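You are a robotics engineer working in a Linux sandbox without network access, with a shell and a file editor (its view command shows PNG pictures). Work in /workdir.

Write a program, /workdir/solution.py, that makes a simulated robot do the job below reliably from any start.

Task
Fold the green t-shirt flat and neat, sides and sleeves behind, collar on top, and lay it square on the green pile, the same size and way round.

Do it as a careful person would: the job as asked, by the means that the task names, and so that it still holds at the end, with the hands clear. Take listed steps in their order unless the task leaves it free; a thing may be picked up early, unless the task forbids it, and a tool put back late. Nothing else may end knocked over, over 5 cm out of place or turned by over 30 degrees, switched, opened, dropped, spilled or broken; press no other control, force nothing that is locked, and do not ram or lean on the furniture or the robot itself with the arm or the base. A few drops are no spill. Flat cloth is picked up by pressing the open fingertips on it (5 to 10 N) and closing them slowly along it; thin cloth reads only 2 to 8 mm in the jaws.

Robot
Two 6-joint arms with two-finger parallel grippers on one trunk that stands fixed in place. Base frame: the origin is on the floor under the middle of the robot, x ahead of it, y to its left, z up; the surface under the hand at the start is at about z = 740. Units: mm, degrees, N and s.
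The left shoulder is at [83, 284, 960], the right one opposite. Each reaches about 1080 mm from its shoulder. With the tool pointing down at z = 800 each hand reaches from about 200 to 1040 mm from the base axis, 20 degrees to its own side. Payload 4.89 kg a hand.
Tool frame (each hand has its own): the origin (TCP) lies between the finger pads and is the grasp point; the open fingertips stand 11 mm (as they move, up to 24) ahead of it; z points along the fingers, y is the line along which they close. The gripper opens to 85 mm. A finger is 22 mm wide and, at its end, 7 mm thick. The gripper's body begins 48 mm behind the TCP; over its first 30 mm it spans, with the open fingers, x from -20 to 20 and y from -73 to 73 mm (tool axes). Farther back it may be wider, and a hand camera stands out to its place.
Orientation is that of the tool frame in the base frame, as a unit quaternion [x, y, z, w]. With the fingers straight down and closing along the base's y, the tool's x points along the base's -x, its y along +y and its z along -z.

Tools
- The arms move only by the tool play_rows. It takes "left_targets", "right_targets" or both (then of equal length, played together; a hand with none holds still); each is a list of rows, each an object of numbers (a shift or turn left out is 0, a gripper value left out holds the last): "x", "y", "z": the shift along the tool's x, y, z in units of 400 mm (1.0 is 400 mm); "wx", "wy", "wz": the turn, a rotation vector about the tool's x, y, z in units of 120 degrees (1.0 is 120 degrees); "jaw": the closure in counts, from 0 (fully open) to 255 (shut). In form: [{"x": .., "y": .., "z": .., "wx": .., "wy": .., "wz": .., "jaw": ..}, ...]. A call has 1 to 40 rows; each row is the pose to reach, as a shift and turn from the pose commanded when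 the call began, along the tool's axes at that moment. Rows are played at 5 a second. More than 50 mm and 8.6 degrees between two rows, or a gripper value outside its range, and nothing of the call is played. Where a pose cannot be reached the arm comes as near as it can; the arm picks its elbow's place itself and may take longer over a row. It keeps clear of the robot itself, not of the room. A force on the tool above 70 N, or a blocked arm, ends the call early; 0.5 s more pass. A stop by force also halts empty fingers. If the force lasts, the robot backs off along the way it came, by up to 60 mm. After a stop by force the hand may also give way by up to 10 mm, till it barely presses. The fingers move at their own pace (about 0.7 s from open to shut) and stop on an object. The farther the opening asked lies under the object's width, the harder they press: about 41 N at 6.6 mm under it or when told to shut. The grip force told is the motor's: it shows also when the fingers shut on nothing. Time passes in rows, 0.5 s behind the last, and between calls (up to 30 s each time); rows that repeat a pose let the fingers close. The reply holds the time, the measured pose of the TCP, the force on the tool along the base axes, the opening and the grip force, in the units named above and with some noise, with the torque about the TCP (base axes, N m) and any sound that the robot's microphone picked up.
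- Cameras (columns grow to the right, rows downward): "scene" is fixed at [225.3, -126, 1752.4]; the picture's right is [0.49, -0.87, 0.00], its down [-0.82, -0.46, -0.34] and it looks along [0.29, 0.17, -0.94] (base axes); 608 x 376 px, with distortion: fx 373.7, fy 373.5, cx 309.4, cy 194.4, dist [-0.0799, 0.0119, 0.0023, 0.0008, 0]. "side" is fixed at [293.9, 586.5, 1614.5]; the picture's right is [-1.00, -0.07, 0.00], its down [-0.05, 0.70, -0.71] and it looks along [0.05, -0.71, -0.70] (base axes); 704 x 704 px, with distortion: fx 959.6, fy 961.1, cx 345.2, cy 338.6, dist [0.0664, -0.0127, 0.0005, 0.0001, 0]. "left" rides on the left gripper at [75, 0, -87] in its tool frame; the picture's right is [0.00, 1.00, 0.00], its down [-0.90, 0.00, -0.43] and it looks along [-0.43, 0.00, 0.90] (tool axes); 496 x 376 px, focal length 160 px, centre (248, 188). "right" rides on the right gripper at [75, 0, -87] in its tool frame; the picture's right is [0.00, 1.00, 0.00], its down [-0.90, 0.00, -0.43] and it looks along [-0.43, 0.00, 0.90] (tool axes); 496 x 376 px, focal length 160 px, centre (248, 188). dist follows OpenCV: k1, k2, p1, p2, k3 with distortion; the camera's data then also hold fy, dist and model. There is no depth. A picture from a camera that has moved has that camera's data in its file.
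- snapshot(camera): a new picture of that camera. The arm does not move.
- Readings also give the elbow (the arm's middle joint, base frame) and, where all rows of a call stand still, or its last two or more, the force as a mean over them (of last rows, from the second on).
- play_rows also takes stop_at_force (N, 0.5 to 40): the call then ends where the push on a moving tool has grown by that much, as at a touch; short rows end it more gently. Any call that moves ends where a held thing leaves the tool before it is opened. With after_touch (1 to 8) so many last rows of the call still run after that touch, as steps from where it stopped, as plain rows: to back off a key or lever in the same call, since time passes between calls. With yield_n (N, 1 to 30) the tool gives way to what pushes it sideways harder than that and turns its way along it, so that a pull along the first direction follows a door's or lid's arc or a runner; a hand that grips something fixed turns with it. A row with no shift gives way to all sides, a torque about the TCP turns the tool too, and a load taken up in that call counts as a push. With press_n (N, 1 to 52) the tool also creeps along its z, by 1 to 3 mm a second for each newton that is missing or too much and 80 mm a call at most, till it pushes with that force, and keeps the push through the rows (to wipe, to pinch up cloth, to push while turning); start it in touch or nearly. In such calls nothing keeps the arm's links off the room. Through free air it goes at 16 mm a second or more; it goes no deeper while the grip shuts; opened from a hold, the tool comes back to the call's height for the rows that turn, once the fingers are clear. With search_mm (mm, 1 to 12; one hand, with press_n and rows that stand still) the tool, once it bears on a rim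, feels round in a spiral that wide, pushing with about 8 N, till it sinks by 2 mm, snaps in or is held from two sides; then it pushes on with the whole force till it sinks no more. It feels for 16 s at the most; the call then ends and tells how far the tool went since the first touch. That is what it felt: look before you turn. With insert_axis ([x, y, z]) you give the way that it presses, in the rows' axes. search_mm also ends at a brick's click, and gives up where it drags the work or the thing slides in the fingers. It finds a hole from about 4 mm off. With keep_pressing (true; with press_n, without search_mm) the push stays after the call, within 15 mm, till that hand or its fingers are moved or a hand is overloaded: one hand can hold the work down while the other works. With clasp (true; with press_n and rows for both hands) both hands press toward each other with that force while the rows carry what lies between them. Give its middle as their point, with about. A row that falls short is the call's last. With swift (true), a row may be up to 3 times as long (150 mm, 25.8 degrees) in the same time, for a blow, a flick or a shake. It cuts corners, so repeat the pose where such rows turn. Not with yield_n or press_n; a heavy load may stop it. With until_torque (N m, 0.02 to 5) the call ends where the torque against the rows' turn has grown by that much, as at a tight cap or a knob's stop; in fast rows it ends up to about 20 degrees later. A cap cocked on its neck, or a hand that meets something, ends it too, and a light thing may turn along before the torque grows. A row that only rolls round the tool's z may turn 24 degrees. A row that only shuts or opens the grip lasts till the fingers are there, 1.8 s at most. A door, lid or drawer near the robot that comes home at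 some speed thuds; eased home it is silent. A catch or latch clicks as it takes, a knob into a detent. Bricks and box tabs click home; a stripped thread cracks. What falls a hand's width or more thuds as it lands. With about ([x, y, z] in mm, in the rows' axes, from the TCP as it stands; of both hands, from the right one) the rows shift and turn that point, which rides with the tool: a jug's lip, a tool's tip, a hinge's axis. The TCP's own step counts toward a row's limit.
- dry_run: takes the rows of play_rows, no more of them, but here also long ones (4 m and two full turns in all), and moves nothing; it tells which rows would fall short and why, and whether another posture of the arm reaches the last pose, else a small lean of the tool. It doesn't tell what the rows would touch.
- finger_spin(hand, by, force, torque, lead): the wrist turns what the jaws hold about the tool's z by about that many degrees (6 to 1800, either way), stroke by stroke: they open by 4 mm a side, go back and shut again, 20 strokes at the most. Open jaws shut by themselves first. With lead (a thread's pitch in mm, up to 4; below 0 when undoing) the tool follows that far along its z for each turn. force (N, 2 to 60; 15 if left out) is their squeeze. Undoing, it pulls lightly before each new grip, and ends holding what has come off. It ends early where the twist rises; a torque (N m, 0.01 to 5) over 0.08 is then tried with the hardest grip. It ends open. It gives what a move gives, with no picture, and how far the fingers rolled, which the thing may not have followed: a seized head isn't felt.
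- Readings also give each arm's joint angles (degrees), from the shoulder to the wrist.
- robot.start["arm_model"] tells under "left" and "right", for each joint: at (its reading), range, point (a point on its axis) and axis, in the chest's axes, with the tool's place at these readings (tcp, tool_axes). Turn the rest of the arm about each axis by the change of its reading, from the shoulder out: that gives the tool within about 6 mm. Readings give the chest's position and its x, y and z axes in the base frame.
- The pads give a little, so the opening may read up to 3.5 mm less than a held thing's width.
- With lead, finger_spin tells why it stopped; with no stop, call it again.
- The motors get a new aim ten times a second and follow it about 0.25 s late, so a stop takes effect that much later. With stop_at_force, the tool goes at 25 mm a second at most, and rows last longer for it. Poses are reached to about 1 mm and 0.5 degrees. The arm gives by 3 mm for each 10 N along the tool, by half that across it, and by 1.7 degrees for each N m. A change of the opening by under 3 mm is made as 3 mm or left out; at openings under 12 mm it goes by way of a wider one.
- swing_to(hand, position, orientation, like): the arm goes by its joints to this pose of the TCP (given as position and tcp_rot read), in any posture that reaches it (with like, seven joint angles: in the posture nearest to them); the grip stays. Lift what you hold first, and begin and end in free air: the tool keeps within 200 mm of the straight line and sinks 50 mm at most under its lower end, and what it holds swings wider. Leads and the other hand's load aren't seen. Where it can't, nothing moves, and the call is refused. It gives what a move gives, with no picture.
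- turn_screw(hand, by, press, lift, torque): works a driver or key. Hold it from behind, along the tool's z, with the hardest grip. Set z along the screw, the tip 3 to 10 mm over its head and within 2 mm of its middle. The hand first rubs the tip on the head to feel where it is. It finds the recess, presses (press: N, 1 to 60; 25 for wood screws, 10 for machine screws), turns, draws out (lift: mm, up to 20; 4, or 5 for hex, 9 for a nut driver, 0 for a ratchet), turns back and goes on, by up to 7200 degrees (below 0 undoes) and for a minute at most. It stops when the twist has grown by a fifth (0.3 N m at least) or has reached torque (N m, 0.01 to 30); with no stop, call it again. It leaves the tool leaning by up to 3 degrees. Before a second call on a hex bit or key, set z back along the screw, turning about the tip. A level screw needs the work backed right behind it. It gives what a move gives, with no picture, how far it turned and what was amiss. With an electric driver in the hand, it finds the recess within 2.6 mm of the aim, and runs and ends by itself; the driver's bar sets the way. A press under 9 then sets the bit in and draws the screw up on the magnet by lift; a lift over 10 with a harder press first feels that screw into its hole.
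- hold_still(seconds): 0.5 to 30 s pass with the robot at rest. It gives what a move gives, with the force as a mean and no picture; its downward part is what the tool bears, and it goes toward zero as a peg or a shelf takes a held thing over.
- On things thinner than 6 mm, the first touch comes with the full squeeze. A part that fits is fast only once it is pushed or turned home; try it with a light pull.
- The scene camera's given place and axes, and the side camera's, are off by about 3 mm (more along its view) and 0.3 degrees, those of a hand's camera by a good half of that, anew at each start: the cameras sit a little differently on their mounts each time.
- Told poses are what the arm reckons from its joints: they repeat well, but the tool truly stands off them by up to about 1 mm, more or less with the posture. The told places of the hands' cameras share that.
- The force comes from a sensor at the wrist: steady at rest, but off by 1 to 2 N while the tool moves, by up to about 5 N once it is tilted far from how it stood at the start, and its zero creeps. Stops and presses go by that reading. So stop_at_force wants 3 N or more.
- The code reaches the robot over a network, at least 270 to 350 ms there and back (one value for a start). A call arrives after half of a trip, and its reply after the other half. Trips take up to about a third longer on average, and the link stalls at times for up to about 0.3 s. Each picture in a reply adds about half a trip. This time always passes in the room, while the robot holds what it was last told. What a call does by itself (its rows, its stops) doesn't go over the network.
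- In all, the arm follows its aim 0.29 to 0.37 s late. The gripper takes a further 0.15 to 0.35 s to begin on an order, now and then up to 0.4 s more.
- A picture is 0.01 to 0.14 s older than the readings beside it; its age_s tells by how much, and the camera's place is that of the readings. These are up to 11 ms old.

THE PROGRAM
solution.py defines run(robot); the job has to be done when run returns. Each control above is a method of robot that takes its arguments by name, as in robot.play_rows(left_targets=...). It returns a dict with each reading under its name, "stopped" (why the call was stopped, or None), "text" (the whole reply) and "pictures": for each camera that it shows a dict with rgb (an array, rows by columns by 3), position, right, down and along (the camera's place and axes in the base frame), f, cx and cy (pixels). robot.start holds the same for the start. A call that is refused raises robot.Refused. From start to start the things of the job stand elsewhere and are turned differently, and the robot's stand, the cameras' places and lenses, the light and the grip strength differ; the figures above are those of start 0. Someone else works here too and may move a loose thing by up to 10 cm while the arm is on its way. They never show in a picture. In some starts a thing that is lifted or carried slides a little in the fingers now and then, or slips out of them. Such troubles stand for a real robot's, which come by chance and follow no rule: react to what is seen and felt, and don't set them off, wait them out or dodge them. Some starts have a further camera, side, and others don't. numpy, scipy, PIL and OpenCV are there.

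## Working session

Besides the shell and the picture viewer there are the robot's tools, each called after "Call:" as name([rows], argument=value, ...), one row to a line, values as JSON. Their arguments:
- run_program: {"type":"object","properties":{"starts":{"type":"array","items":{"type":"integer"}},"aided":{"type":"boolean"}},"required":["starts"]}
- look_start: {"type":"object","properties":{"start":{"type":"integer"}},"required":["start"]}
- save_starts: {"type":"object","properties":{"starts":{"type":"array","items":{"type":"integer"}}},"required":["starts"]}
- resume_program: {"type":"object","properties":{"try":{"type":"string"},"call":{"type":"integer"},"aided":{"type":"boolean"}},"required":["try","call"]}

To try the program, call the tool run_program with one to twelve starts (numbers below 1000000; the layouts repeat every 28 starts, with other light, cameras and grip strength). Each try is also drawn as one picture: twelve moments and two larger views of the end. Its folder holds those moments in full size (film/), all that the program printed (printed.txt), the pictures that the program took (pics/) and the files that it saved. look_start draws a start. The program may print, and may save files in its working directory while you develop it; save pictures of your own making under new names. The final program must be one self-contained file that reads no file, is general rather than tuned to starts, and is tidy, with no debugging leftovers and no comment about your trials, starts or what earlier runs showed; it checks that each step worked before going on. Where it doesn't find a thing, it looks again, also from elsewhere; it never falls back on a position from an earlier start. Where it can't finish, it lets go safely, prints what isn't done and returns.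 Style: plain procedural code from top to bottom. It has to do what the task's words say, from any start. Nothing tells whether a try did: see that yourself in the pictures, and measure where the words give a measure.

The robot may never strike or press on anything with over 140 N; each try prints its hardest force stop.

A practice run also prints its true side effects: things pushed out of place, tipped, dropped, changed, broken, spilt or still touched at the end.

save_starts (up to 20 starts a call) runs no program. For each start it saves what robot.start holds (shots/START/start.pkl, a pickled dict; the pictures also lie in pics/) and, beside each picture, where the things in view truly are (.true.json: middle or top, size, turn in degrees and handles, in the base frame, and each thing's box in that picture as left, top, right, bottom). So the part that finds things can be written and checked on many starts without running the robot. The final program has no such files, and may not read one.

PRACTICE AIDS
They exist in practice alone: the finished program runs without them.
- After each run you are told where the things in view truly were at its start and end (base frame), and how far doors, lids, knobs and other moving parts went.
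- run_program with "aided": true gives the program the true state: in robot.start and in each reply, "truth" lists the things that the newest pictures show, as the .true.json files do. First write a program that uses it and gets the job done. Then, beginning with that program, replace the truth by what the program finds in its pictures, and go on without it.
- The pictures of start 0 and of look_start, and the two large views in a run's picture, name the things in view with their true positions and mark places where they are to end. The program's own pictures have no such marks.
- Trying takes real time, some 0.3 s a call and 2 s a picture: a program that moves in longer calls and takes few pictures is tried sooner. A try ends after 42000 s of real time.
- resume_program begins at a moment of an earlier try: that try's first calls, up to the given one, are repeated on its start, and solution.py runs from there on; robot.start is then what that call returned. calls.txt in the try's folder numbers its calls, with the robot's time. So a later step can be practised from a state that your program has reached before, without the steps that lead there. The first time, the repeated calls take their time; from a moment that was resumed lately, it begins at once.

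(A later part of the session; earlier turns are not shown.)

Call:
run_program(starts=[4,7,9,10,11,14], aided=true)

```text
start 4: the program ran to its end; ended at 22 s after 15 calls; force stops 0; side effects: club tee is still touched; picture: runs/004_start4/film.png
truly, at the start (base frame, mm): green t-shirt middle [555.0, -35.0, 766.0], its own corners (two of the hem, then the upper outer ends) [[504.0, -67.0, 746.0], [523.0, -16.0, 742.0], [570.0, -67.0, 741.0], [530.0, 109.0, 747.0]], the middle of its top edge [588.0, 9.0, 742.0], 20% lying open; folded green t-shirt middle [586.0, -389.0, 771.0], turned -82.0 degrees; folded green t-shirt middle [589.0, -392.0, 750.0], turned -85.0 degrees
truly, at the end (base frame, mm): green t-shirt middle [548.0, 1.0, 856.0], its own corners (two of the hem, then the upper outer ends) [[480.0, 47.0, 742.0], [518.0, -7.0, 742.0], [570.0, -53.0, 741.0], [530.0, 74.0, 1132.0]], the middle of its top edge [567.0, 104.0, 865.0], 20% lying open; folded green t-shirt middle [586.0, -389.0, 771.0], turned -82.0 degrees; folded green t-shirt middle [589.0, -392.0, 750.0], turned -85.0 degrees
#1 [6s] move t=3.7 stop=None l [555.2, -34.1, 930.2] F[-0.2, 0.3, 0.0] o85.3 r [450.1, -449.7, 1049.6] F[0.1, -0.2, 0.0] o85.3
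#2 [7s] snap left
#3 [29s] move t=7.2 stop=None l [533.1, 91.3, 819.9] F[0.0, 0.2, 0.5] o49.1 r [450.1, -449.8, 1049.6] F[0.0, -0.2, 0.0] o85.3
#4 [30s] snap left
#5 [50s] move t=9.1 stop=None l [533.8, 90.5, 769.6] F[-0.1, -0.6, 9.4] o49.9 r [450.0, -449.8, 1049.6] F[-0.1, -0.3, -0.2] o85.3
#6 [133s] close t=13.2 stop=None l [533.5, 90.6, 767.3] F[0.8, -1.2, 7.3] o2.3 r [450.0, -449.8, 1049.6] F[0.0, -0.4, -0.1] o85.3
#7 [139s] snap left
#8 [175s] move t=16.0 stop=None l [526.9, 77.6, 1154.2] F[0.7, -0.3, -1.7] o2.3 r [394.5, -375.8, 1049.6] F[1.8, -0.7, 0.6] o85.3
     ["right hand out of reach, approached as far as the arm can: row 7 (row 7: the arm would meet the robot's body; short by 25.0 mm and 10.0 degrees)"]
#9 [179s] snap right
    truth [[480.0, 47.0, 742.0], [518.0, -7.0, 742.0], [570.0, -53.0, 741.0], [530.0, 74.0, 1133.0]] neck [554.0, 101.0, 865.0] open 0.19 top 1141.0
#10 [184s] snap right
    truth [[480.0, 47.0, 742.0], [518.0, -7.0, 742.0], [570.0, -53.0, 741.0], [530.0, 74.0, 1133.0]] neck [572.0, 101.0, 865.0] open 0.2 top 1140.0
#11 [190s] snap right
    truth [[480.0, 47.0, 742.0], [518.0, -7.0, 742.0], [570.0, -53.0, 741.0], [530.0, 74.0, 1132.0]] neck [566.0, 103.0, 865.0] open 0.2 top 1140.0
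#12 [214s] hold t=19.1 stop=None l [526.8, 77.5, 1153.7] F[0.6, -0.5, -1.3] o2.3 r [394.3, -375.8, 1049.6] F[1.9, -0.8, 0.5] o85.3
#13 [218s] snap right
    truth [[480.0, 47.0, 742.0], [518.0, -7.0, 742.0], [570.0, -53.0, 741.0], [530.0, 74.0, 1132.0]] neck [568.0, 104.0, 865.0] open 0.2 top 1140.0
#14 [240s] hold t=21.4 stop=None l [526.8, 77.5, 1153.7] F[1.0, -0.4, -1.1] o2.3 r [394.3, -375.8, 1049.6] F[1.7, -0.7, 0.4] o85.3
#15 [245s] snap right
    truth [[480.0, 47.0, 742.0], [518.0, -7.0, 742.0], [570.0, -53.0, 741.0], [530.0, 74.0, 1132.0]] neck [567.0, 104.0, 865.0] open 0.2 top 1140.0

start 7: the program ran to its end; ended at 23 s after 15 calls; force stops 0; side effects: club tee is still touched; picture: runs/004_start7/film.png
truly, at the start (base frame, mm): green t-shirt middle [526.0, 5.0, 766.0], its own corners (two of the hem, then the upper outer ends) [[468.0, -9.0, 746.0], [501.0, 33.0, 742.0], [530.0, -29.0, 741.0], [545.0, 150.0, 747.0]], the middle of its top edge [571.0, 37.0, 742.0], 20% lying open; folded green t-shirt middle [583.0, -383.0, 771.0], turned -107.0 degrees; folded green t-shirt middle [579.0, -391.0, 750.0], turned -110.0 degrees
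truly, at the end (base frame, mm): green t-shirt middle [525.0, 25.0, 878.0], its own corners (two of the hem, then the upper outer ends) [[572.0, 26.0, 764.0], [506.0, 40.0, 742.0], [533.0, -26.0, 741.0], [539.0, 118.0, 1145.0]], the middle of its top edge [554.0, 120.0, 912.0], 15% lying open; folded green t-shirt middle [583.0, -383.0, 771.0], turned -107.0 degrees; folded green t-shirt middle [579.0, -391.0, 750.0], turned -110.0 degrees
#1 [3s] move t=2.4 stop=None l [525.6, 4.7, 930.0] F[-0.4, 0.4, 0.1] o85.1 r [450.3, -450.6, 1049.9] F[0.0, 0.3, -0.1] o85.1
#2 [4s] snap left
#3 [9s] move t=6.3 stop=None l [542.2, 128.1, 819.9] F[0.2, -0.4, 0.6] o49.2 r [450.6, -450.1, 1050.0] F[0.3, 0.7, 0.0] o85.1
#4 [11s] snap left
#5 [19s] move t=8.5 stop=None l [541.6, 128.2, 766.0] F[0.0, 0.1, 0.7] o49.2 r [450.5, -450.1, 1050.0] F[0.0, 0.2, 0.2] o85.1
#6 [106s] close t=13.1 stop=None l [541.8, 128.1, 766.3] F[-1.4, -1.4, 7.2] o3.3 r [450.4, -450.2, 1050.0] F[-0.1, 0.6, -0.1] o85.1
#7 [114s] snap left
#8 [161s] move t=16.2 stop=None l [531.9, 97.8, 1154.0] F[0.1, 1.6, -0.9] o3.3 r [394.0, -375.8, 1049.7] F[-2.7, -1.5, -2.8] o85.1
     ["right hand out of reach, approached as far as the arm can: row 7 (row 7: the arm would meet the robot's body; short by 25.0 mm and 10.0 degrees)"]
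#9 [167s] snap right
    truth [[574.0, 27.0, 764.0], [506.0, 40.0, 742.0], [533.0, -26.0, 741.0], [539.0, 118.0, 1145.0]] neck [554.0, 121.0, 912.0] open 0.15 top 1150.0
#10 [175s] snap right
    truth [[572.0, 25.0, 764.0], [506.0, 40.0, 742.0], [533.0, -26.0, 741.0], [539.0, 118.0, 1145.0]] neck [546.0, 119.0, 911.0] open 0.15 top 1150.0
#11 [182s] snap right
    truth [[572.0, 26.0, 764.0], [506.0, 40.0, 742.0], [533.0, -26.0, 741.0], [539.0, 118.0, 1145.0]] neck [558.0, 121.0, 912.0] open 0.15 top 1150.0
#12 [214s] hold t=19.6 stop=None l [532.1, 97.9, 1153.5] F[0.2, 1.6, -1.3] o3.3 r [394.0, -375.8, 1049.7] F[-2.7, -1.5, -2.7] o85.1
#13 [221s] snap right
    truth [[572.0, 26.0, 764.0], [506.0, 40.0, 742.0], [533.0, -26.0, 741.0], [539.0, 118.0, 1145.0]] neck [554.0, 120.0, 912.0] open 0.15 top 1150.0
#14 [255s] hold t=21.9 stop=None l [532.1, 97.9, 1153.5] F[0.4, 1.6, -1.2] o3.3 r [394.0, -375.8, 1049.7] F[-2.6, -1.3, -2.5] o85.1
#15 [261s] snap right
    truth [[572.0, 26.0, 764.0], [506.0, 40.0, 742.0], [533.0, -26.0, 741.0], [539.0, 118.0, 1145.0]] neck [554.0, 120.0, 912.0] open 0.15 top 1150.0

start 9: the program ran to its end; ended at 20 s after 15 calls; force stops 0; side effects: club tee is still touched; picture: runs/004_start9/film.png
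truly, at the start (base frame, mm): green t-shirt middle [474.0, -42.0, 766.0], its own corners (two of the hem, then the upper outer ends) [[415.0, -43.0, 746.0], [457.0, -9.0, 742.0], [471.0, -77.0, 741.0], [527.0, 94.0, 747.0]], the middle of its top edge [526.0, -22.0, 742.0], 21% lying open; folded green t-shirt middle [457.0, -395.0, 771.0], turned -93.0 degrees; folded green t-shirt middle [454.0, -406.0, 750.0], turned -95.0 degrees
truly, at the end (base frame, mm): green t-shirt middle [488.0, -11.0, 851.0], its own corners (two of the hem, then the upper outer ends) [[436.0, -3.0, 752.0], [466.0, 0.0, 742.0], [475.0, -67.0, 741.0], [525.0, 68.0, 1128.0]], the middle of its top edge [544.0, 60.0, 851.0], 19% lying open; folded green t-shirt middle [457.0, -395.0, 771.0], turned -93.0 degrees; folded green t-shirt middle [454.0, -406.0, 750.0], turned -95.0 degrees
#1 [3s] move t=2.6 stop=None l [474.2, -41.7, 929.6] F[0.0, 0.0, -0.2] o85.3 r [449.7, -450.1, 1050.0] F[0.3, 0.0, 0.1] o85.3
#2 [4s] snap left
#3 [14s] move t=5.2 stop=None l [521.1, 77.8, 819.6] F[0.1, -0.7, -0.1] o49.1 r [449.8, -449.8, 1049.9] F[0.1, 0.0, 0.0] o85.3
#4 [20s] snap left
#5 [45s] move t=7.2 stop=None l [521.3, 76.6, 768.1] F[-2.7, -0.6, 14.2] o50.4 r [449.5, -449.9, 1050.0] F[0.3, 0.1, -0.1] o85.3
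#6 [122s] close t=10.8 stop=None l [521.7, 76.3, 770.0] F[0.2, -1.0, 14.6] o1.6 r [449.5, -449.8, 1050.0] F[0.1, 0.1, 0.2] o85.3
#7 [130s] snap left
#8 [170s] move t=13.8 stop=None l [520.1, 69.9, 1154.3] F[1.0, -1.0, -2.5] o1.6 r [394.3, -376.0, 1050.0] F[0.0, -0.5, 1.1] o85.3
     ["right hand out of reach, approached as far as the arm can: row 7 (row 7: the arm would meet the robot's body; short by 25.0 mm and 10.0 degrees)"]
#9 [174s] snap right
    truth [[436.0, -3.0, 752.0], [466.0, 0.0, 742.0], [475.0, -67.0, 741.0], [525.0, 68.0, 1128.0]] neck [552.0, 58.0, 852.0] open 0.19 top 1135.0
#10 [181s] snap right
    truth [[436.0, -3.0, 752.0], [466.0, 0.0, 742.0], [475.0, -67.0, 741.0], [525.0, 67.0, 1128.0]] neck [541.0, 60.0, 851.0] open 0.19 top 1135.0
#11 [187s] snap right
    truth [[436.0, -3.0, 752.0], [466.0, 0.0, 742.0], [475.0, -67.0, 741.0], [525.0, 68.0, 1128.0]] neck [542.0, 60.0, 851.0] open 0.19 top 1135.0
#12 [211s] hold t=17.0 stop=None l [520.4, 69.6, 1154.0] F[0.9, -1.4, -2.1] o1.6 r [394.1, -376.1, 1050.0] F[-0.1, -0.5, 0.8] o85.3
#13 [216s] snap right
    truth [[436.0, -3.0, 752.0], [466.0, 0.0, 742.0], [475.0, -67.0, 741.0], [525.0, 68.0, 1128.0]] neck [544.0, 60.0, 851.0] open 0.19 top 1135.0
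#14 [237s] hold t=19.3 stop=None l [520.4, 69.6, 1154.0] F[1.0, -1.3, -2.0] o1.6 r [394.1, -376.1, 1050.0] F[-0.2, -0.3, 0.9] o85.3
#15 [241s] snap right
    truth [[436.0, -3.0, 752.0], [466.0, 0.0, 742.0], [475.0, -67.0, 741.0], [525.0, 68.0, 1128.0]] neck [544.0, 60.0, 851.0] open 0.19 top 1135.0

start 10: the program ran to its end; ended at 25 s after 15 calls; force stops 0; side effects: club tee is still touched; picture: runs/004_start10/film.png
truly, at the start (base frame, mm): green t-shirt middle [631.0, -44.0, 766.0], its own corners (two of the hem, then the upper outer ends) [[571.0, -43.0, 746.0], [614.0, -11.0, 742.0], [627.0, -79.0, 741.0], [689.0, 90.0, 747.0]], the middle of its top edge [683.0, -26.0, 742.0], 21% lying open; folded green t-shirt middle [659.0, -412.0, 771.0], turned -62.0 degrees; folded green t-shirt middle [662.0, -419.0, 750.0], turned -65.0 degrees
truly, at the end (base frame, mm): green t-shirt middle [602.0, -7.0, 874.0], its own corners (two of the hem, then the upper outer ends) [[604.0, -17.0, 765.0], [622.0, -1.0, 742.0], [628.0, -71.0, 741.0], [622.0, 83.0, 1148.0]], the middle of its top edge [629.0, 79.0, 900.0], 14% lying open; folded green t-shirt middle [659.0, -412.0, 771.0], turned -62.0 degrees; folded green t-shirt middle [662.0, -419.0, 750.0], turned -65.0 degrees
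#1 [4s] move t=2.8 stop=None l [631.3, -44.6, 930.2] F[-0.4, 0.4, 0.1] o85.3 r [449.7, -450.0, 1050.1] F[0.7, 0.3, 0.1] o85.3
#2 [5s] snap left
#3 [9s] move t=6.1 stop=None l [680.2, 70.2, 820.2] F[0.1, 0.1, 0.0] o49.3 r [450.0, -449.5, 1050.2] F[0.9, 0.3, -0.2] o85.3
#4 [11s] snap left
#5 [19s] move t=8.2 stop=None l [681.1, 69.9, 763.5] F[-0.6, 0.5, 4.3] o49.7 r [449.9, -449.6, 1050.2] F[0.8, 0.3, 0.1] o85.3
#6 [170s] close t=16.6 stop=None l [680.3, 69.7, 766.5] F[-1.0, 0.9, 4.8] o4.0 r [449.9, -449.6, 1050.2] F[0.7, -0.1, 0.0] o85.3
#7 [177s] snap left
#8 [221s] move t=19.4 stop=None l [608.9, 66.1, 1154.0] F[-0.7, 0.3, -0.9] o4.0 r [394.2, -375.8, 1049.7] F[0.2, -1.9, 1.8] o85.3
     ["right hand out of reach, approached as far as the arm can: row 7 (row 7: the arm would meet the robot's body; short by 25.0 mm and 10.0 degrees)"]
#9 [227s] snap right
    truth [[604.0, -17.0, 765.0], [622.0, -1.0, 742.0], [628.0, -71.0, 741.0], [622.0, 83.0, 1148.0]] neck [639.0, 80.0, 901.0] open 0.15 top 1149.0
#10 [234s] snap right
    truth [[604.0, -17.0, 765.0], [622.0, -1.0, 742.0], [628.0, -71.0, 741.0], [622.0, 83.0, 1148.0]] neck [631.0, 77.0, 900.0] open 0.14 top 1149.0
#11 [242s] snap right
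    truth [[604.0, -17.0, 765.0], [622.0, -1.0, 742.0], [628.0, -71.0, 741.0], [622.0, 83.0, 1148.0]] neck [629.0, 78.0, 900.0] open 0.14 top 1149.0
#12 [270s] hold t=22.5 stop=None l [609.1, 65.8, 1153.9] F[-0.1, 0.2, -0.6] o4.0 r [394.2, -375.9, 1049.6] F[0.3, -2.3, 1.9] o85.3
#13 [276s] snap right
    truth [[604.0, -17.0, 765.0], [622.0, -1.0, 742.0], [628.0, -71.0, 741.0], [622.0, 83.0, 1148.0]] neck [629.0, 79.0, 900.0] open 0.14 top 1149.0
#14 [303s] hold t=24.8 stop=None l [609.1, 65.8, 1153.9] F[-0.2, 0.1, -1.0] o4.0 r [394.2, -375.9, 1049.6] F[0.3, -2.1, 2.0] o85.3
#15 [307s] snap right
    truth [[604.0, -17.0, 765.0], [622.0, -1.0, 742.0], [628.0, -71.0, 741.0], [622.0, 83.0, 1148.0]] neck [629.0, 79.0, 900.0] open 0.14 top 1149.0

start 11: the program ran to its end; ended at 23 s after 15 calls; force stops 0; side effects: club tee is still touched; picture: runs/004_start11/film.png
truly, at the start (base frame, mm): green t-shirt middle [597.0, 30.0, 766.0], its own corners (two of the hem, then the upper outer ends) [[539.0, 18.0, 746.0], [573.0, 59.0, 742.0], [601.0, -4.0, 741.0], [623.0, 174.0, 747.0]], the middle of its top edge [644.0, 60.0, 742.0], 20% lying open; folded green t-shirt middle [648.0, -232.0, 771.0], turned -105.0 degrees; folded green t-shirt middle [643.0, -241.0, 750.0], turned -108.0 degrees
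truly, at the end (base frame, mm): green t-shirt middle [588.0, 107.0, 965.0], its own corners (two of the hem, then the upper outer ends) [[525.0, 98.0, 919.0], [576.0, 163.0, 826.0], [624.0, 48.0, 772.0], [578.0, 111.0, 1132.0]], the middle of its top edge [638.0, 161.0, 875.0], 11% lying open; folded green t-shirt middle [648.0, -232.0, 771.0], turned -105.0 degrees; folded green t-shirt middle [643.0, -241.0, 750.0], turned -108.0 degrees
#1 [5s] move t=3.7 stop=None l [597.4, 30.6, 929.7] F[0.0, 0.1, 0.5] o85.1 r [449.9, -449.9, 1049.9] F[0.2, 0.0, 0.2] o85.1
#2 [6s] snap left
#3 [27s] move t=7.2 stop=None l [620.2, 155.8, 820.0] F[-0.5, -0.5, 0.2] o72.5 r [449.8, -449.9, 1049.9] F[0.0, 0.1, 0.2] o85.1
#4 [33s] snap left
#5 [65s] move t=9.2 stop=None l [620.5, 155.3, 764.0] F[-0.5, -0.8, 8.0] o73.6 r [449.7, -450.0, 1049.9] F[0.1, -0.1, 0.1] o85.1
#6 [169s] close t=13.9 stop=None l [620.7, 156.2, 772.8] F[0.4, -0.2, 7.2] o3.0 r [449.7, -450.0, 1050.0] F[0.0, -0.2, 0.4] o85.1
#7 [176s] snap left
#8 [219s] move t=16.7 stop=None l [574.0, 112.6, 1156.2] F[-0.7, 0.8, -1.3] o2.2 r [393.7, -375.8, 1050.0] F[0.0, -2.1, -0.5] o85.1
     ["right hand out of reach, approached as far as the arm can: row 7 (row 7: the arm would meet the robot's body; short by 26.0 mm and 10.0 degrees)"]
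#9 [224s] snap right
    truth [[525.0, 90.0, 921.0], [571.0, 154.0, 823.0], [640.0, 52.0, 773.0], [578.0, 111.0, 1132.0]] neck [633.0, 164.0, 874.0] open 0.11 top 1139.0
#10 [231s] snap right
    truth [[523.0, 100.0, 919.0], [574.0, 165.0, 827.0], [614.0, 50.0, 772.0], [578.0, 111.0, 1132.0]] neck [637.0, 160.0, 874.0] open 0.11 top 1139.0
#11 [237s] snap right
    truth [[526.0, 99.0, 918.0], [582.0, 161.0, 826.0], [626.0, 43.0, 773.0], [578.0, 111.0, 1132.0]] neck [642.0, 158.0, 875.0] open 0.12 top 1139.0
#12 [257s] hold t=19.9 stop=None l [574.0, 112.5, 1156.0] F[0.0, 0.7, -0.8] o2.2 r [393.5, -376.1, 1050.0] F[0.3, -1.7, -0.7] o85.1
#13 [260s] snap right
    truth [[524.0, 100.0, 919.0], [577.0, 164.0, 826.0], [619.0, 47.0, 772.0], [578.0, 111.0, 1132.0]] neck [639.0, 160.0, 875.0] open 0.11 top 1139.0
#14 [278s] hold t=22.2 stop=None l [574.0, 112.5, 1156.0] F[-0.1, 0.7, -0.9] o2.2 r [393.5, -376.1, 1050.0] F[0.3, -1.7, -0.5] o85.1
#15 [281s] snap right
    truth [[525.0, 98.0, 919.0], [578.0, 162.0, 826.0], [625.0, 47.0, 772.0], [578.0, 111.0, 1132.0]] neck [639.0, 160.0, 875.0] open 0.11 top 1139.0

start 14: the program ran to its end; ended at 27 s after 15 calls; force stops 0; side effects: club tee is still touched; picture: runs/004_start14/film.png
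truly, at the start (base frame, mm): green t-shirt middle [590.0, 167.0, 766.0], its own corners (two of the hem, then the upper outer ends) [[548.0, 126.0, 746.0], [555.0, 179.0, 742.0], [612.0, 140.0, 741.0], [536.0, 303.0, 747.0]], the middle of its top edge [614.0, 217.0, 742.0], 20% lying open; folded green t-shirt middle [641.0, -230.0, 771.0], turned -72.0 degrees; folded green t-shirt middle [643.0, -232.0, 750.0], turned -74.0 degrees
truly, at the end (base frame, mm): green t-shirt middle [570.0, 142.0, 879.0], its own corners (two of the hem, then the upper outer ends) [[602.0, 169.0, 772.0], [554.0, 179.0, 742.0], [611.0, 140.0, 741.0], [533.0, 204.0, 1146.0]], the middle of its top edge [524.0, 198.0, 908.0], 13% lying open; folded green t-shirt middle [641.0, -230.0, 771.0], turned -72.0 degrees; folded green t-shirt middle [643.0, -232.0, 750.0], turned -74.0 degrees
#1 [5s] move t=3.3 stop=None l [591.1, 166.9, 930.4] F[-0.3, 0.0, 0.0] o85.3 r [450.0, -450.2, 1050.8] F[0.0, 0.7, 0.4] o85.3
#2 [6s] snap left
#3 [10s] move t=6.8 stop=None l [544.3, 282.5, 820.4] F[-0.2, -0.5, -0.1] o72.4 r [450.4, -449.9, 1050.9] F[0.3, 0.5, 0.3] o85.3
#4 [11s] snap left
#5 [19s] move t=8.9 stop=None l [544.6, 282.2, 761.2] F[-0.3, -0.7, -0.3] o72.4 r [450.3, -450.0, 1050.9] F[0.2, 0.3, 0.2] o85.3
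#6 [178s] close t=17.3 stop=None l [544.6, 282.2, 765.9] F[-1.8, -0.2, 6.0] o5.2 r [450.2, -450.0, 1050.9] F[0.3, -0.1, 0.5] o85.3
#7 [185s] snap left
#8 [234s] move t=20.2 stop=None l [533.2, 184.7, 1153.3] F[-0.3, -0.7, 1.0] o3.6 r [394.5, -376.6, 1050.2] F[1.8, 1.5, 2.4] o85.3
     ["right hand out of reach, approached as far as the arm can: row 7 (row 7: the arm would meet the robot's body; short by 25.0 mm and 10.0 degrees)"]
#9 [241s] snap right
    truth [[599.0, 168.0, 772.0], [554.0, 179.0, 742.0], [611.0, 140.0, 741.0], [533.0, 204.0, 1146.0]] neck [524.0, 204.0, 909.0] open 0.14 top 1151.0
#10 [250s] snap right
    truth [[601.0, 170.0, 772.0], [554.0, 179.0, 742.0], [611.0, 140.0, 741.0], [533.0, 204.0, 1146.0]] neck [523.0, 199.0, 908.0] open 0.14 top 1151.0
#11 [259s] snap right
    truth [[601.0, 168.0, 772.0], [554.0, 179.0, 742.0], [611.0, 140.0, 741.0], [533.0, 204.0, 1146.0]] neck [523.0, 199.0, 908.0] open 0.14 top 1151.0
#12 [289s] hold t=23.6 stop=None l [532.8, 184.6, 1153.2] F[-0.1, -0.4, 1.0] o3.6 r [394.6, -376.5, 1050.3] F[2.2, 1.2, 2.0] o85.3
#13 [294s] snap right
    truth [[602.0, 169.0, 772.0], [554.0, 179.0, 742.0], [611.0, 140.0, 741.0], [533.0, 204.0, 1146.0]] neck [524.0, 198.0, 908.0] open 0.13 top 1151.0
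#14 [320s] hold t=26.0 stop=None l [532.8, 184.6, 1153.2] F[-0.4, -0.4, 0.4] o3.6 r [394.6, -376.5, 1050.3] F[2.3, 1.1, 2.0] o85.3
#15 [325s] snap right
    truth [[602.0, 169.0, 772.0], [554.0, 179.0, 742.0], [611.0, 140.0, 741.0], [533.0, 204.0, 1146.0]] neck [524.0, 198.0, 908.0] open 0.13 top 1151.0
```

```bash
cd /workdir; for d in runs/00[4-9]*; do echo $d; stat -c '%y' $d/solution.py $d/printed.txt; cut -c1-230 $d/printed.txt; done
```

```text
runs/004_start10
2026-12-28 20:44:47.433278066 +0000
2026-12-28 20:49:55.997690978 +0000
#1 [4s] move t=2.8 stop=None l [631.3, -44.6, 930.2] F[-0.4, 0.4, 0.1] o85.3 r [449.7, -450.0, 1050.1] F[0.7, 0.3, 0.1] o85.3
#2 [5s] snap left
#3 [9s] move t=6.1 stop=None l [680.2, 70.2, 820.2] F[0.1, 0.1, 0.0] o49.3 r [450.0, -449.5, 1050.2] F[0.9, 0.3, -0.2] o85.3
#4 [11s] snap left
#5 [19s] move t=8.2 stop=None l [681.1, 69.9, 763.5] F[-0.6, 0.5, 4.3] o49.7 r [449.9, -449.6, 1050.2] F[0.8, 0.3, 0.1] o85.3
#6 [170s] close t=16.6 stop=None l [680.3, 69.7, 766.5] F[-1.0, 0.9, 4.8] o4.0 r [449.9, -449.6, 1050.2] F[0.7, -0.1, 0.0] o85.3
#7 [177s] snap left
#8 [221s] move t=19.4 stop=None l [608.9, 66.1, 1154.0] F[-0.7, 0.3, -0.9] o4.0 r [394.2, -375.8, 1049.7] F[0.2, -1.9, 1.8] o85.3
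     ["right hand out of reach, approached as far as the arm can: row 7 (row 7: the arm would meet the robot's body; short by 25.0 mm and 10.0 degrees)"]
#9 [227s] snap right
    truth [[604.0, -17.0, 765.0], [622.0, -1.0, 742.0], [628.0, -71.0, 741.0], [622.0, 83.0, 1148.0]] neck [639.0, 80.0, 901.0] open 0.15 top 1149.0
#10 [234s] snap right
    truth [[604.0, -17.0, 765.0], [622.0, -1.0, 742.0], [628.0, -71.0, 741.0], [622.0, 83.0, 1148.0]] neck [631.0, 77.0, 900.0] open 0.14 top 1149.0
#11 [242s] snap right
    truth [[604.0, -17.0, 765.0], [622.0, -1.0, 742.0], [628.0, -71.0, 741.0], [622.0, 83.0, 1148.0]] neck [629.0, 78.0, 900.0] open 0.14 top 1149.0
#12 [270s] hold t=22.5 stop=None l [609.1, 65.8, 1153.9] F[-0.1, 0.2, -0.6] o4.0 r [394.2, -375.9, 1049.6] F[0.3, -2.3, 1.9] o85.3
#13 [276s] snap right
    truth [[604.0, -17.0, 765.0], [622.0, -1.0, 742.0], [628.0, -71.0, 741.0], [622.0, 83.0, 1148.0]] neck [629.0, 79.0, 900.0] open 0.14 top 1149.0
#14 [303s] hold t=24.8 stop=None l [609.1, 65.8, 1153.9] F[-0.2, 0.1, -1.0] o4.0 r [394.2, -375.9, 1049.6] F[0.3, -2.1, 2.0] o85.3
#15 [307s] snap right
    truth [[604.0, -17.0, 765.0], [622.0, -1.0, 742.0], [628.0, -71.0, 741.0], [622.0, 83.0, 1148.0]] neck [629.0, 79.0, 900.0] open 0.14 top 1149.0
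runs/004_start11
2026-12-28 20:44:42.403427255 +0000
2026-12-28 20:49:24.909689841 +0000
#1 [5s] move t=3.7 stop=None l [597.4, 30.6, 929.7] F[0.0, 0.1, 0.5] o85.1 r [449.9, -449.9, 1049.9] F[0.2, 0.0, 0.2] o85.1
#2 [6s] snap left
#3 [27s] move t=7.2 stop=None l [620.2, 155.8, 820.0] F[-0.5, -0.5, 0.2] o72.5 r [449.8, -449.9, 1049.9] F[0.0, 0.1, 0.2] o85.1
#4 [33s] snap left
#5 [65s] move t=9.2 stop=None l [620.5, 155.3, 764.0] F[-0.5, -0.8, 8.0] o73.6 r [449.7, -450.0, 1049.9] F[0.1, -0.1, 0.1] o85.1
#6 [169s] close t=13.9 stop=None l [620.7, 156.2, 772.8] F[0.4, -0.2, 7.2] o3.0 r [449.7, -450.0, 1050.0] F[0.0, -0.2, 0.4] o85.1
#7 [176s] snap left
#8 [219s] move t=16.7 stop=None l [574.0, 112.6, 1156.2] F[-0.7, 0.8, -1.3] o2.2 r [393.7, -375.8, 1050.0] F[0.0, -2.1, -0.5] o85.1
     ["right hand out of reach, approached as far as the arm can: row 7 (row 7: the arm would meet the robot's body; short by 26.0 mm and 10.0 degrees)"]
#9 [224s] snap right
    truth [[525.0, 90.0, 921.0], [571.0, 154.0, 823.0], [640.0, 52.0, 773.0], [578.0, 111.0, 1132.0]] neck [633.0, 164.0, 874.0] open 0.11 top 1139.0
#10 [231s] snap right
    truth [[523.0, 100.0, 919.0], [574.0, 165.0, 827.0], [614.0, 50.0, 772.0], [578.0, 111.0, 1132.0]] neck [637.0, 160.0, 874.0] open 0.11 top 1139.0
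#11 [237s] snap right
    truth [[526.0, 99.0, 918.0], [582.0, 161.0, 826.0], [626.0, 43.0, 773.0], [578.0, 111.0, 1132.0]] neck [642.0, 158.0, 875.0] open 0.12 top 1139.0
#12 [257s] hold t=19.9 stop=None l [574.0, 112.5, 1156.0] F[0.0, 0.7, -0.8] o2.2 r [393.5, -376.1, 1050.0] F[0.3, -1.7, -0.7] o85.1
#13 [260s] snap right
    truth [[524.0, 100.0, 919.0], [577.0, 164.0, 826.0], [619.0, 47.0, 772.0], [578.0, 111.0, 1132.0]] neck [639.0, 160.0, 875.0] open 0.11 top 1139.0
#14 [278s] hold t=22.2 stop=None l [574.0, 112.5, 1156.0] F[-0.1, 0.7, -0.9] o2.2 r [393.5, -376.1, 1050.0] F[0.3, -1.7, -0.5] o85.1
#15 [281s] snap right
    truth [[525.0, 98.0, 919.0], [578.0, 162.0, 826.0], [625.0, 47.0, 772.0], [578.0, 111.0, 1132.0]] neck [639.0, 160.0, 875.0] open 0.11 top 1139.0
runs/004_start14
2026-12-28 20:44:47.142907843 +0000
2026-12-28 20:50:13.837691630 +0000
#1 [5s] move t=3.3 stop=None l [591.1, 166.9, 930.4] F[-0.3, 0.0, 0.0] o85.3 r [450.0, -450.2, 1050.8] F[0.0, 0.7, 0.4] o85.3
#2 [6s] snap left
#3 [10s] move t=6.8 stop=None l [544.3, 282.5, 820.4] F[-0.2, -0.5, -0.1] o72.4 r [450.4, -449.9, 1050.9] F[0.3, 0.5, 0.3] o85.3
#4 [11s] snap left
#5 [19s] move t=8.9 stop=None l [544.6, 282.2, 761.2] F[-0.3, -0.7, -0.3] o72.4 r [450.3, -450.0, 1050.9] F[0.2, 0.3, 0.2] o85.3
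#6 [178s] close t=17.3 stop=None l [544.6, 282.2, 765.9] F[-1.8, -0.2, 6.0] o5.2 r [450.2, -450.0, 1050.9] F[0.3, -0.1, 0.5] o85.3
#7 [185s] snap left
#8 [234s] move t=20.2 stop=None l [533.2, 184.7, 1153.3] F[-0.3, -0.7, 1.0] o3.6 r [394.5, -376.6, 1050.2] F[1.8, 1.5, 2.4] o85.3
     ["right hand out of reach, approached as far as the arm can: row 7 (row 7: the arm would meet the robot's body; short by 25.0 mm and 10.0 degrees)"]
#9 [241s] snap right
    truth [[599.0, 168.0, 772.0], [554.0, 179.0, 742.0], [611.0, 140.0, 741.0], [533.0, 204.0, 1146.0]] neck [524.0, 204.0, 909.0] open 0.14 top 1151.0
#10 [250s] snap right
    truth [[601.0, 170.0, 772.0], [554.0, 179.0, 742.0], [611.0, 140.0, 741.0], [533.0, 204.0, 1146.0]] neck [523.0, 199.0, 908.0] open 0.14 top 1151.0
#11 [259s] snap right
    truth [[601.0, 168.0, 772.0], [554.0, 179.0, 742.0], [611.0, 140.0, 741.0], [533.0, 204.0, 1146.0]] neck [523.0, 199.0, 908.0] open 0.14 top 1151.0
#12 [289s] hold t=23.6 stop=None l [532.8, 184.6, 1153.2] F[-0.1, -0.4, 1.0] o3.6 r [394.6, -376.5, 1050.3] F[2.2, 1.2, 2.0] o85.3
#13 [294s] snap right
    truth [[602.0, 169.0, 772.0], [554.0, 179.0, 742.0], [611.0, 140.0, 741.0], [533.0, 204.0, 1146.0]] neck [524.0, 198.0, 908.0] open 0.13 top 1151.0
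#14 [320s] hold t=26.0 stop=None l [532.8, 184.6, 1153.2] F[-0.4, -0.4, 0.4] o3.6 r [394.6, -376.5, 1050.3] F[2.3, 1.1, 2.0] o85.3
#15 [325s] snap right
    truth [[602.0, 169.0, 772.0], [554.0, 179.0, 742.0], [611.0, 140.0, 741.0], [533.0, 204.0, 1146.0]] neck [524.0, 198.0, 908.0] open 0.13 top 1151.0
runs/004_start4
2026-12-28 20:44:47.141339163 +0000
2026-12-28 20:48:53.265688685 +0000
#1 [6s] move t=3.7 stop=None l [555.2, -34.1, 930.2] F[-0.2, 0.3, 0.0] o85.3 r [450.1, -449.7, 1049.6] F[0.1, -0.2, 0.0] o85.3
#2 [7s] snap left
#3 [29s] move t=7.2 stop=None l [533.1, 91.3, 819.9] F[0.0, 0.2, 0.5] o49.1 r [450.1, -449.8, 1049.6] F[0.0, -0.2, 0.0] o85.3
#4 [30s] snap left
#5 [50s] move t=9.1 stop=None l [533.8, 90.5, 769.6] F[-0.1, -0.6, 9.4] o49.9 r [450.0, -449.8, 1049.6] F[-0.1, -0.3, -0.2] o85.3
#6 [133s] close t=13.2 stop=None l [533.5, 90.6, 767.3] F[0.8, -1.2, 7.3] o2.3 r [450.0, -449.8, 1049.6] F[0.0, -0.4, -0.1] o85.3
#7 [139s] snap left
#8 [175s] move t=16.0 stop=None l [526.9, 77.6, 1154.2] F[0.7, -0.3, -1.7] o2.3 r [394.5, -375.8, 1049.6] F[1.8, -0.7, 0.6] o85.3
     ["right hand out of reach, approached as far as the arm can: row 7 (row 7: the arm would meet the robot's body; short by 25.0 mm and 10.0 degrees)"]
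#9 [179s] snap right
    truth [[480.0, 47.0, 742.0], [518.0, -7.0, 742.0], [570.0, -53.0, 741.0], [530.0, 74.0, 1133.0]] neck [554.0, 101.0, 865.0] open 0.19 top 1141.0
#10 [184s] snap right
    truth [[480.0, 47.0, 742.0], [518.0, -7.0, 742.0], [570.0, -53.0, 741.0], [530.0, 74.0, 1133.0]] neck [572.0, 101.0, 865.0] open 0.2 top 1140.0
#11 [190s] snap right
    truth [[480.0, 47.0, 742.0], [518.0, -7.0, 742.0], [570.0, -53.0, 741.0], [530.0, 74.0, 1132.0]] neck [566.0, 103.0, 865.0] open 0.2 top 1140.0
#12 [214s] hold t=19.1 stop=None l [526.8, 77.5, 1153.7] F[0.6, -0.5, -1.3] o2.3 r [394.3, -375.8, 1049.6] F[1.9, -0.8, 0.5] o85.3
#13 [218s] snap right
    truth [[480.0, 47.0, 742.0], [518.0, -7.0, 742.0], [570.0, -53.0, 741.0], [530.0, 74.0, 1132.0]] neck [568.0, 104.0, 865.0] open 0.2 top 1140.0
#14 [240s] hold t=21.4 stop=None l [526.8, 77.5, 1153.7] F[1.0, -0.4, -1.1] o2.3 r [394.3, -375.8, 1049.6] F[1.7, -0.7, 0.4] o85.3
#15 [245s] snap right
    truth [[480.0, 47.0, 742.0], [518.0, -7.0, 742.0], [570.0, -53.0, 741.0], [530.0, 74.0, 1132.0]] neck [567.0, 104.0, 865.0] open 0.2 top 1140.0
runs/004_start7
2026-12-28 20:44:47.136229013 +0000
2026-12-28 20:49:09.645689283 +0000
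#1 [3s] move t=2.4 stop=None l [525.6, 4.7, 930.0] F[-0.4, 0.4, 0.1] o85.1 r [450.3, -450.6, 1049.9] F[0.0, 0.3, -0.1] o85.1
#2 [4s] snap left
#3 [9s] move t=6.3 stop=None l [542.2, 128.1, 819.9] F[0.2, -0.4, 0.6] o49.2 r [450.6, -450.1, 1050.0] F[0.3, 0.7, 0.0] o85.1
#4 [11s] snap left
#5 [19s] move t=8.5 stop=None l [541.6, 128.2, 766.0] F[0.0, 0.1, 0.7] o49.2 r [450.5, -450.1, 1050.0] F[0.0, 0.2, 0.2] o85.1
#6 [106s] close t=13.1 stop=None l [541.8, 128.1, 766.3] F[-1.4, -1.4, 7.2] o3.3 r [450.4, -450.2, 1050.0] F[-0.1, 0.6, -0.1] o85.1
#7 [114s] snap left
#8 [161s] move t=16.2 stop=None l [531.9, 97.8, 1154.0] F[0.1, 1.6, -0.9] o3.3 r [394.0, -375.8, 1049.7] F[-2.7, -1.5, -2.8] o85.1
     ["right hand out of reach, approached as far as the arm can: row 7 (row 7: the arm would meet the robot's body; short by 25.0 mm and 10.0 degrees)"]
#9 [167s] snap right
    truth [[574.0, 27.0, 764.0], [506.0, 40.0, 742.0], [533.0, -26.0, 741.0], [539.0, 118.0, 1145.0]] neck [554.0, 121.0, 912.0] open 0.15 top 1150.0
#10 [175s] snap right
    truth [[572.0, 25.0, 764.0], [506.0, 40.0, 742.0], [533.0, -26.0, 741.0], [539.0, 118.0, 1145.0]] neck [546.0, 119.0, 911.0] open 0.15 top 1150.0
#11 [182s] snap right
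    truth [[572.0, 26.0, 764.0], [506.0, 40.0, 742.0], [533.0, -26.0, 741.0], [539.0, 118.0, 1145.0]] neck [558.0, 121.0, 912.0] open 0.15 top 1150.0
#12 [214s] hold t=19.6 stop=None l [532.1, 97.9, 1153.5] F[0.2, 1.6, -1.3] o3.3 r [394.0, -375.8, 1049.7] F[-2.7, -1.5, -2.7] o85.1
#13 [221s] snap right
    truth [[572.0, 26.0, 764.0], [506.0, 40.0, 742.0], [533.0, -26.0, 741.0], [539.0, 118.0, 1145.0]] neck [554.0, 120.0, 912.0] open 0.15 top 1150.0
#14 [255s] hold t=21.9 stop=None l [532.1, 97.9, 1153.5] F[0.4, 1.6, -1.2] o3.3 r [394.0, -375.8, 1049.7] F[-2.6, -1.3, -2.5] o85.1
#15 [261s] snap right
    truth [[572.0, 26.0, 764.0], [506.0, 40.0, 742.0], [533.0, -26.0, 741.0], [539.0, 118.0, 1145.0]] neck [554.0, 120.0, 912.0] open 0.15 top 1150.0
runs/004_start9
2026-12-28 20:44:44.447359534 +0000
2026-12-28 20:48:46.457688436 +0000
#1 [3s] move t=2.6 stop=None l [474.2, -41.7, 929.6] F[0.0, 0.0, -0.2] o85.3 r [449.7, -450.1, 1050.0] F[0.3, 0.0, 0.1] o85.3
#2 [4s] snap left
#3 [14s] move t=5.2 stop=None l [521.1, 77.8, 819.6] F[0.1, -0.7, -0.1] o49.1 r [449.8, -449.8, 1049.9] F[0.1, 0.0, 0.0] o85.3
#4 [20s] snap left
#5 [45s] move t=7.2 stop=None l [521.3, 76.6, 768.1] F[-2.7, -0.6, 14.2] o50.4 r [449.5, -449.9, 1050.0] F[0.3, 0.1, -0.1] o85.3
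#6 [122s] close t=10.8 stop=None l [521.7, 76.3, 770.0] F[0.2, -1.0, 14.6] o1.6 r [449.5, -449.8, 1050.0] F[0.1, 0.1, 0.2] o85.3
#7 [130s] snap left
#8 [170s] move t=13.8 stop=None l [520.1, 69.9, 1154.3] F[1.0, -1.0, -2.5] o1.6 r [394.3, -376.0, 1050.0] F[0.0, -0.5, 1.1] o85.3
     ["right hand out of reach, approached as far as the arm can: row 7 (row 7: the arm would meet the robot's body; short by 25.0 mm and 10.0 degrees)"]
#9 [174s] snap right
    truth [[436.0, -3.0, 752.0], [466.0, 0.0, 742.0], [475.0, -67.0, 741.0], [525.0, 68.0, 1128.0]] neck [552.0, 58.0, 852.0] open 0.19 top 1135.0
#10 [181s] snap right
    truth [[436.0, -3.0, 752.0], [466.0, 0.0, 742.0], [475.0, -67.0, 741.0], [525.0, 67.0, 1128.0]] neck [541.0, 60.0, 851.0] open 0.19 top 1135.0
#11 [187s] snap right
    truth [[436.0, -3.0, 752.0], [466.0, 0.0, 742.0], [475.0, -67.0, 741.0], [525.0, 68.0, 1128.0]] neck [542.0, 60.0, 851.0] open 0.19 top 1135.0
#12 [211s] hold t=17.0 stop=None l [520.4, 69.6, 1154.0] F[0.9, -1.4, -2.1] o1.6 r [394.1, -376.1, 1050.0] F[-0.1, -0.5, 0.8] o85.3
#13 [216s] snap right
    truth [[436.0, -3.0, 752.0], [466.0, 0.0, 742.0], [475.0, -67.0, 741.0], [525.0, 68.0, 1128.0]] neck [544.0, 60.0, 851.0] open 0.19 top 1135.0
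#14 [237s] hold t=19.3 stop=None l [520.4, 69.6, 1154.0] F[1.0, -1.3, -2.0] o1.6 r [394.1, -376.1, 1050.0] F[-0.2, -0.3, 0.9] o85.3
#15 [241s] snap right
    truth [[436.0, -3.0, 752.0], [466.0, 0.0, 742.0], [475.0, -67.0, 741.0], [525.0, 68.0, 1128.0]] neck [544.0, 60.0, 851.0] open 0.19 top 1135.0
```

```bash
cd /workdir; cat > mont.py <<'E'
import sys, cv2, numpy as np, glob
out=sys.argv[1]; cols=int(sys.argv[2]); w=int(sys.argv[3]); fs=[f for a in sys.argv[4:] for f in sorted(glob.glob(a))]
ims=[]
for f in fs:
    im=cv2.imread(f); im=cv2.resize(im,(w,int(w*im.shape[0]/im.shape[1])),interpolation=cv2.INTER_AREA if w<im.shape[1] else cv2.INTER_CUBIC)
    cv2.putText(im,f.replace('runs/','').replace('start','s').replace('pics/','').replace('.png','').replace('.jpg',''),(3,14),0,.45,(0,255,255),1); ims.append(im)
rows=[]
for i in range(0,len(ims),cols):
    g=ims[i:i+cols]; h=max(x.shape[0] for x in g)
    g=[np.pad(x,((0,h-x.shape[0]),(0,0),(0,0))) for x in g]+[np.zeros((h,w,3),np.uint8)]*(cols-len(g)); rows.append(np.hstack(g))
cv2.imwrite('pics/'+out+'.png',np.vstack(rows))
E
ls runs/004_start7/pics | grep png; python3 mont.py a 3 600 'runs/004_start7/pics/0[01][1-9]_left.png' 'runs/004_start4/pics/0[01][1-9]_left.png'  'runs/004_start14/pics/0[01][1-9]_left.png'
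```

```text
000_left.png
000_right.png
000_scene.png
000_side.png
002_left.png
005_left.png
009_left.png
011_right.png
012_right.png
013_right.png
016_right.png
018_right.png
```

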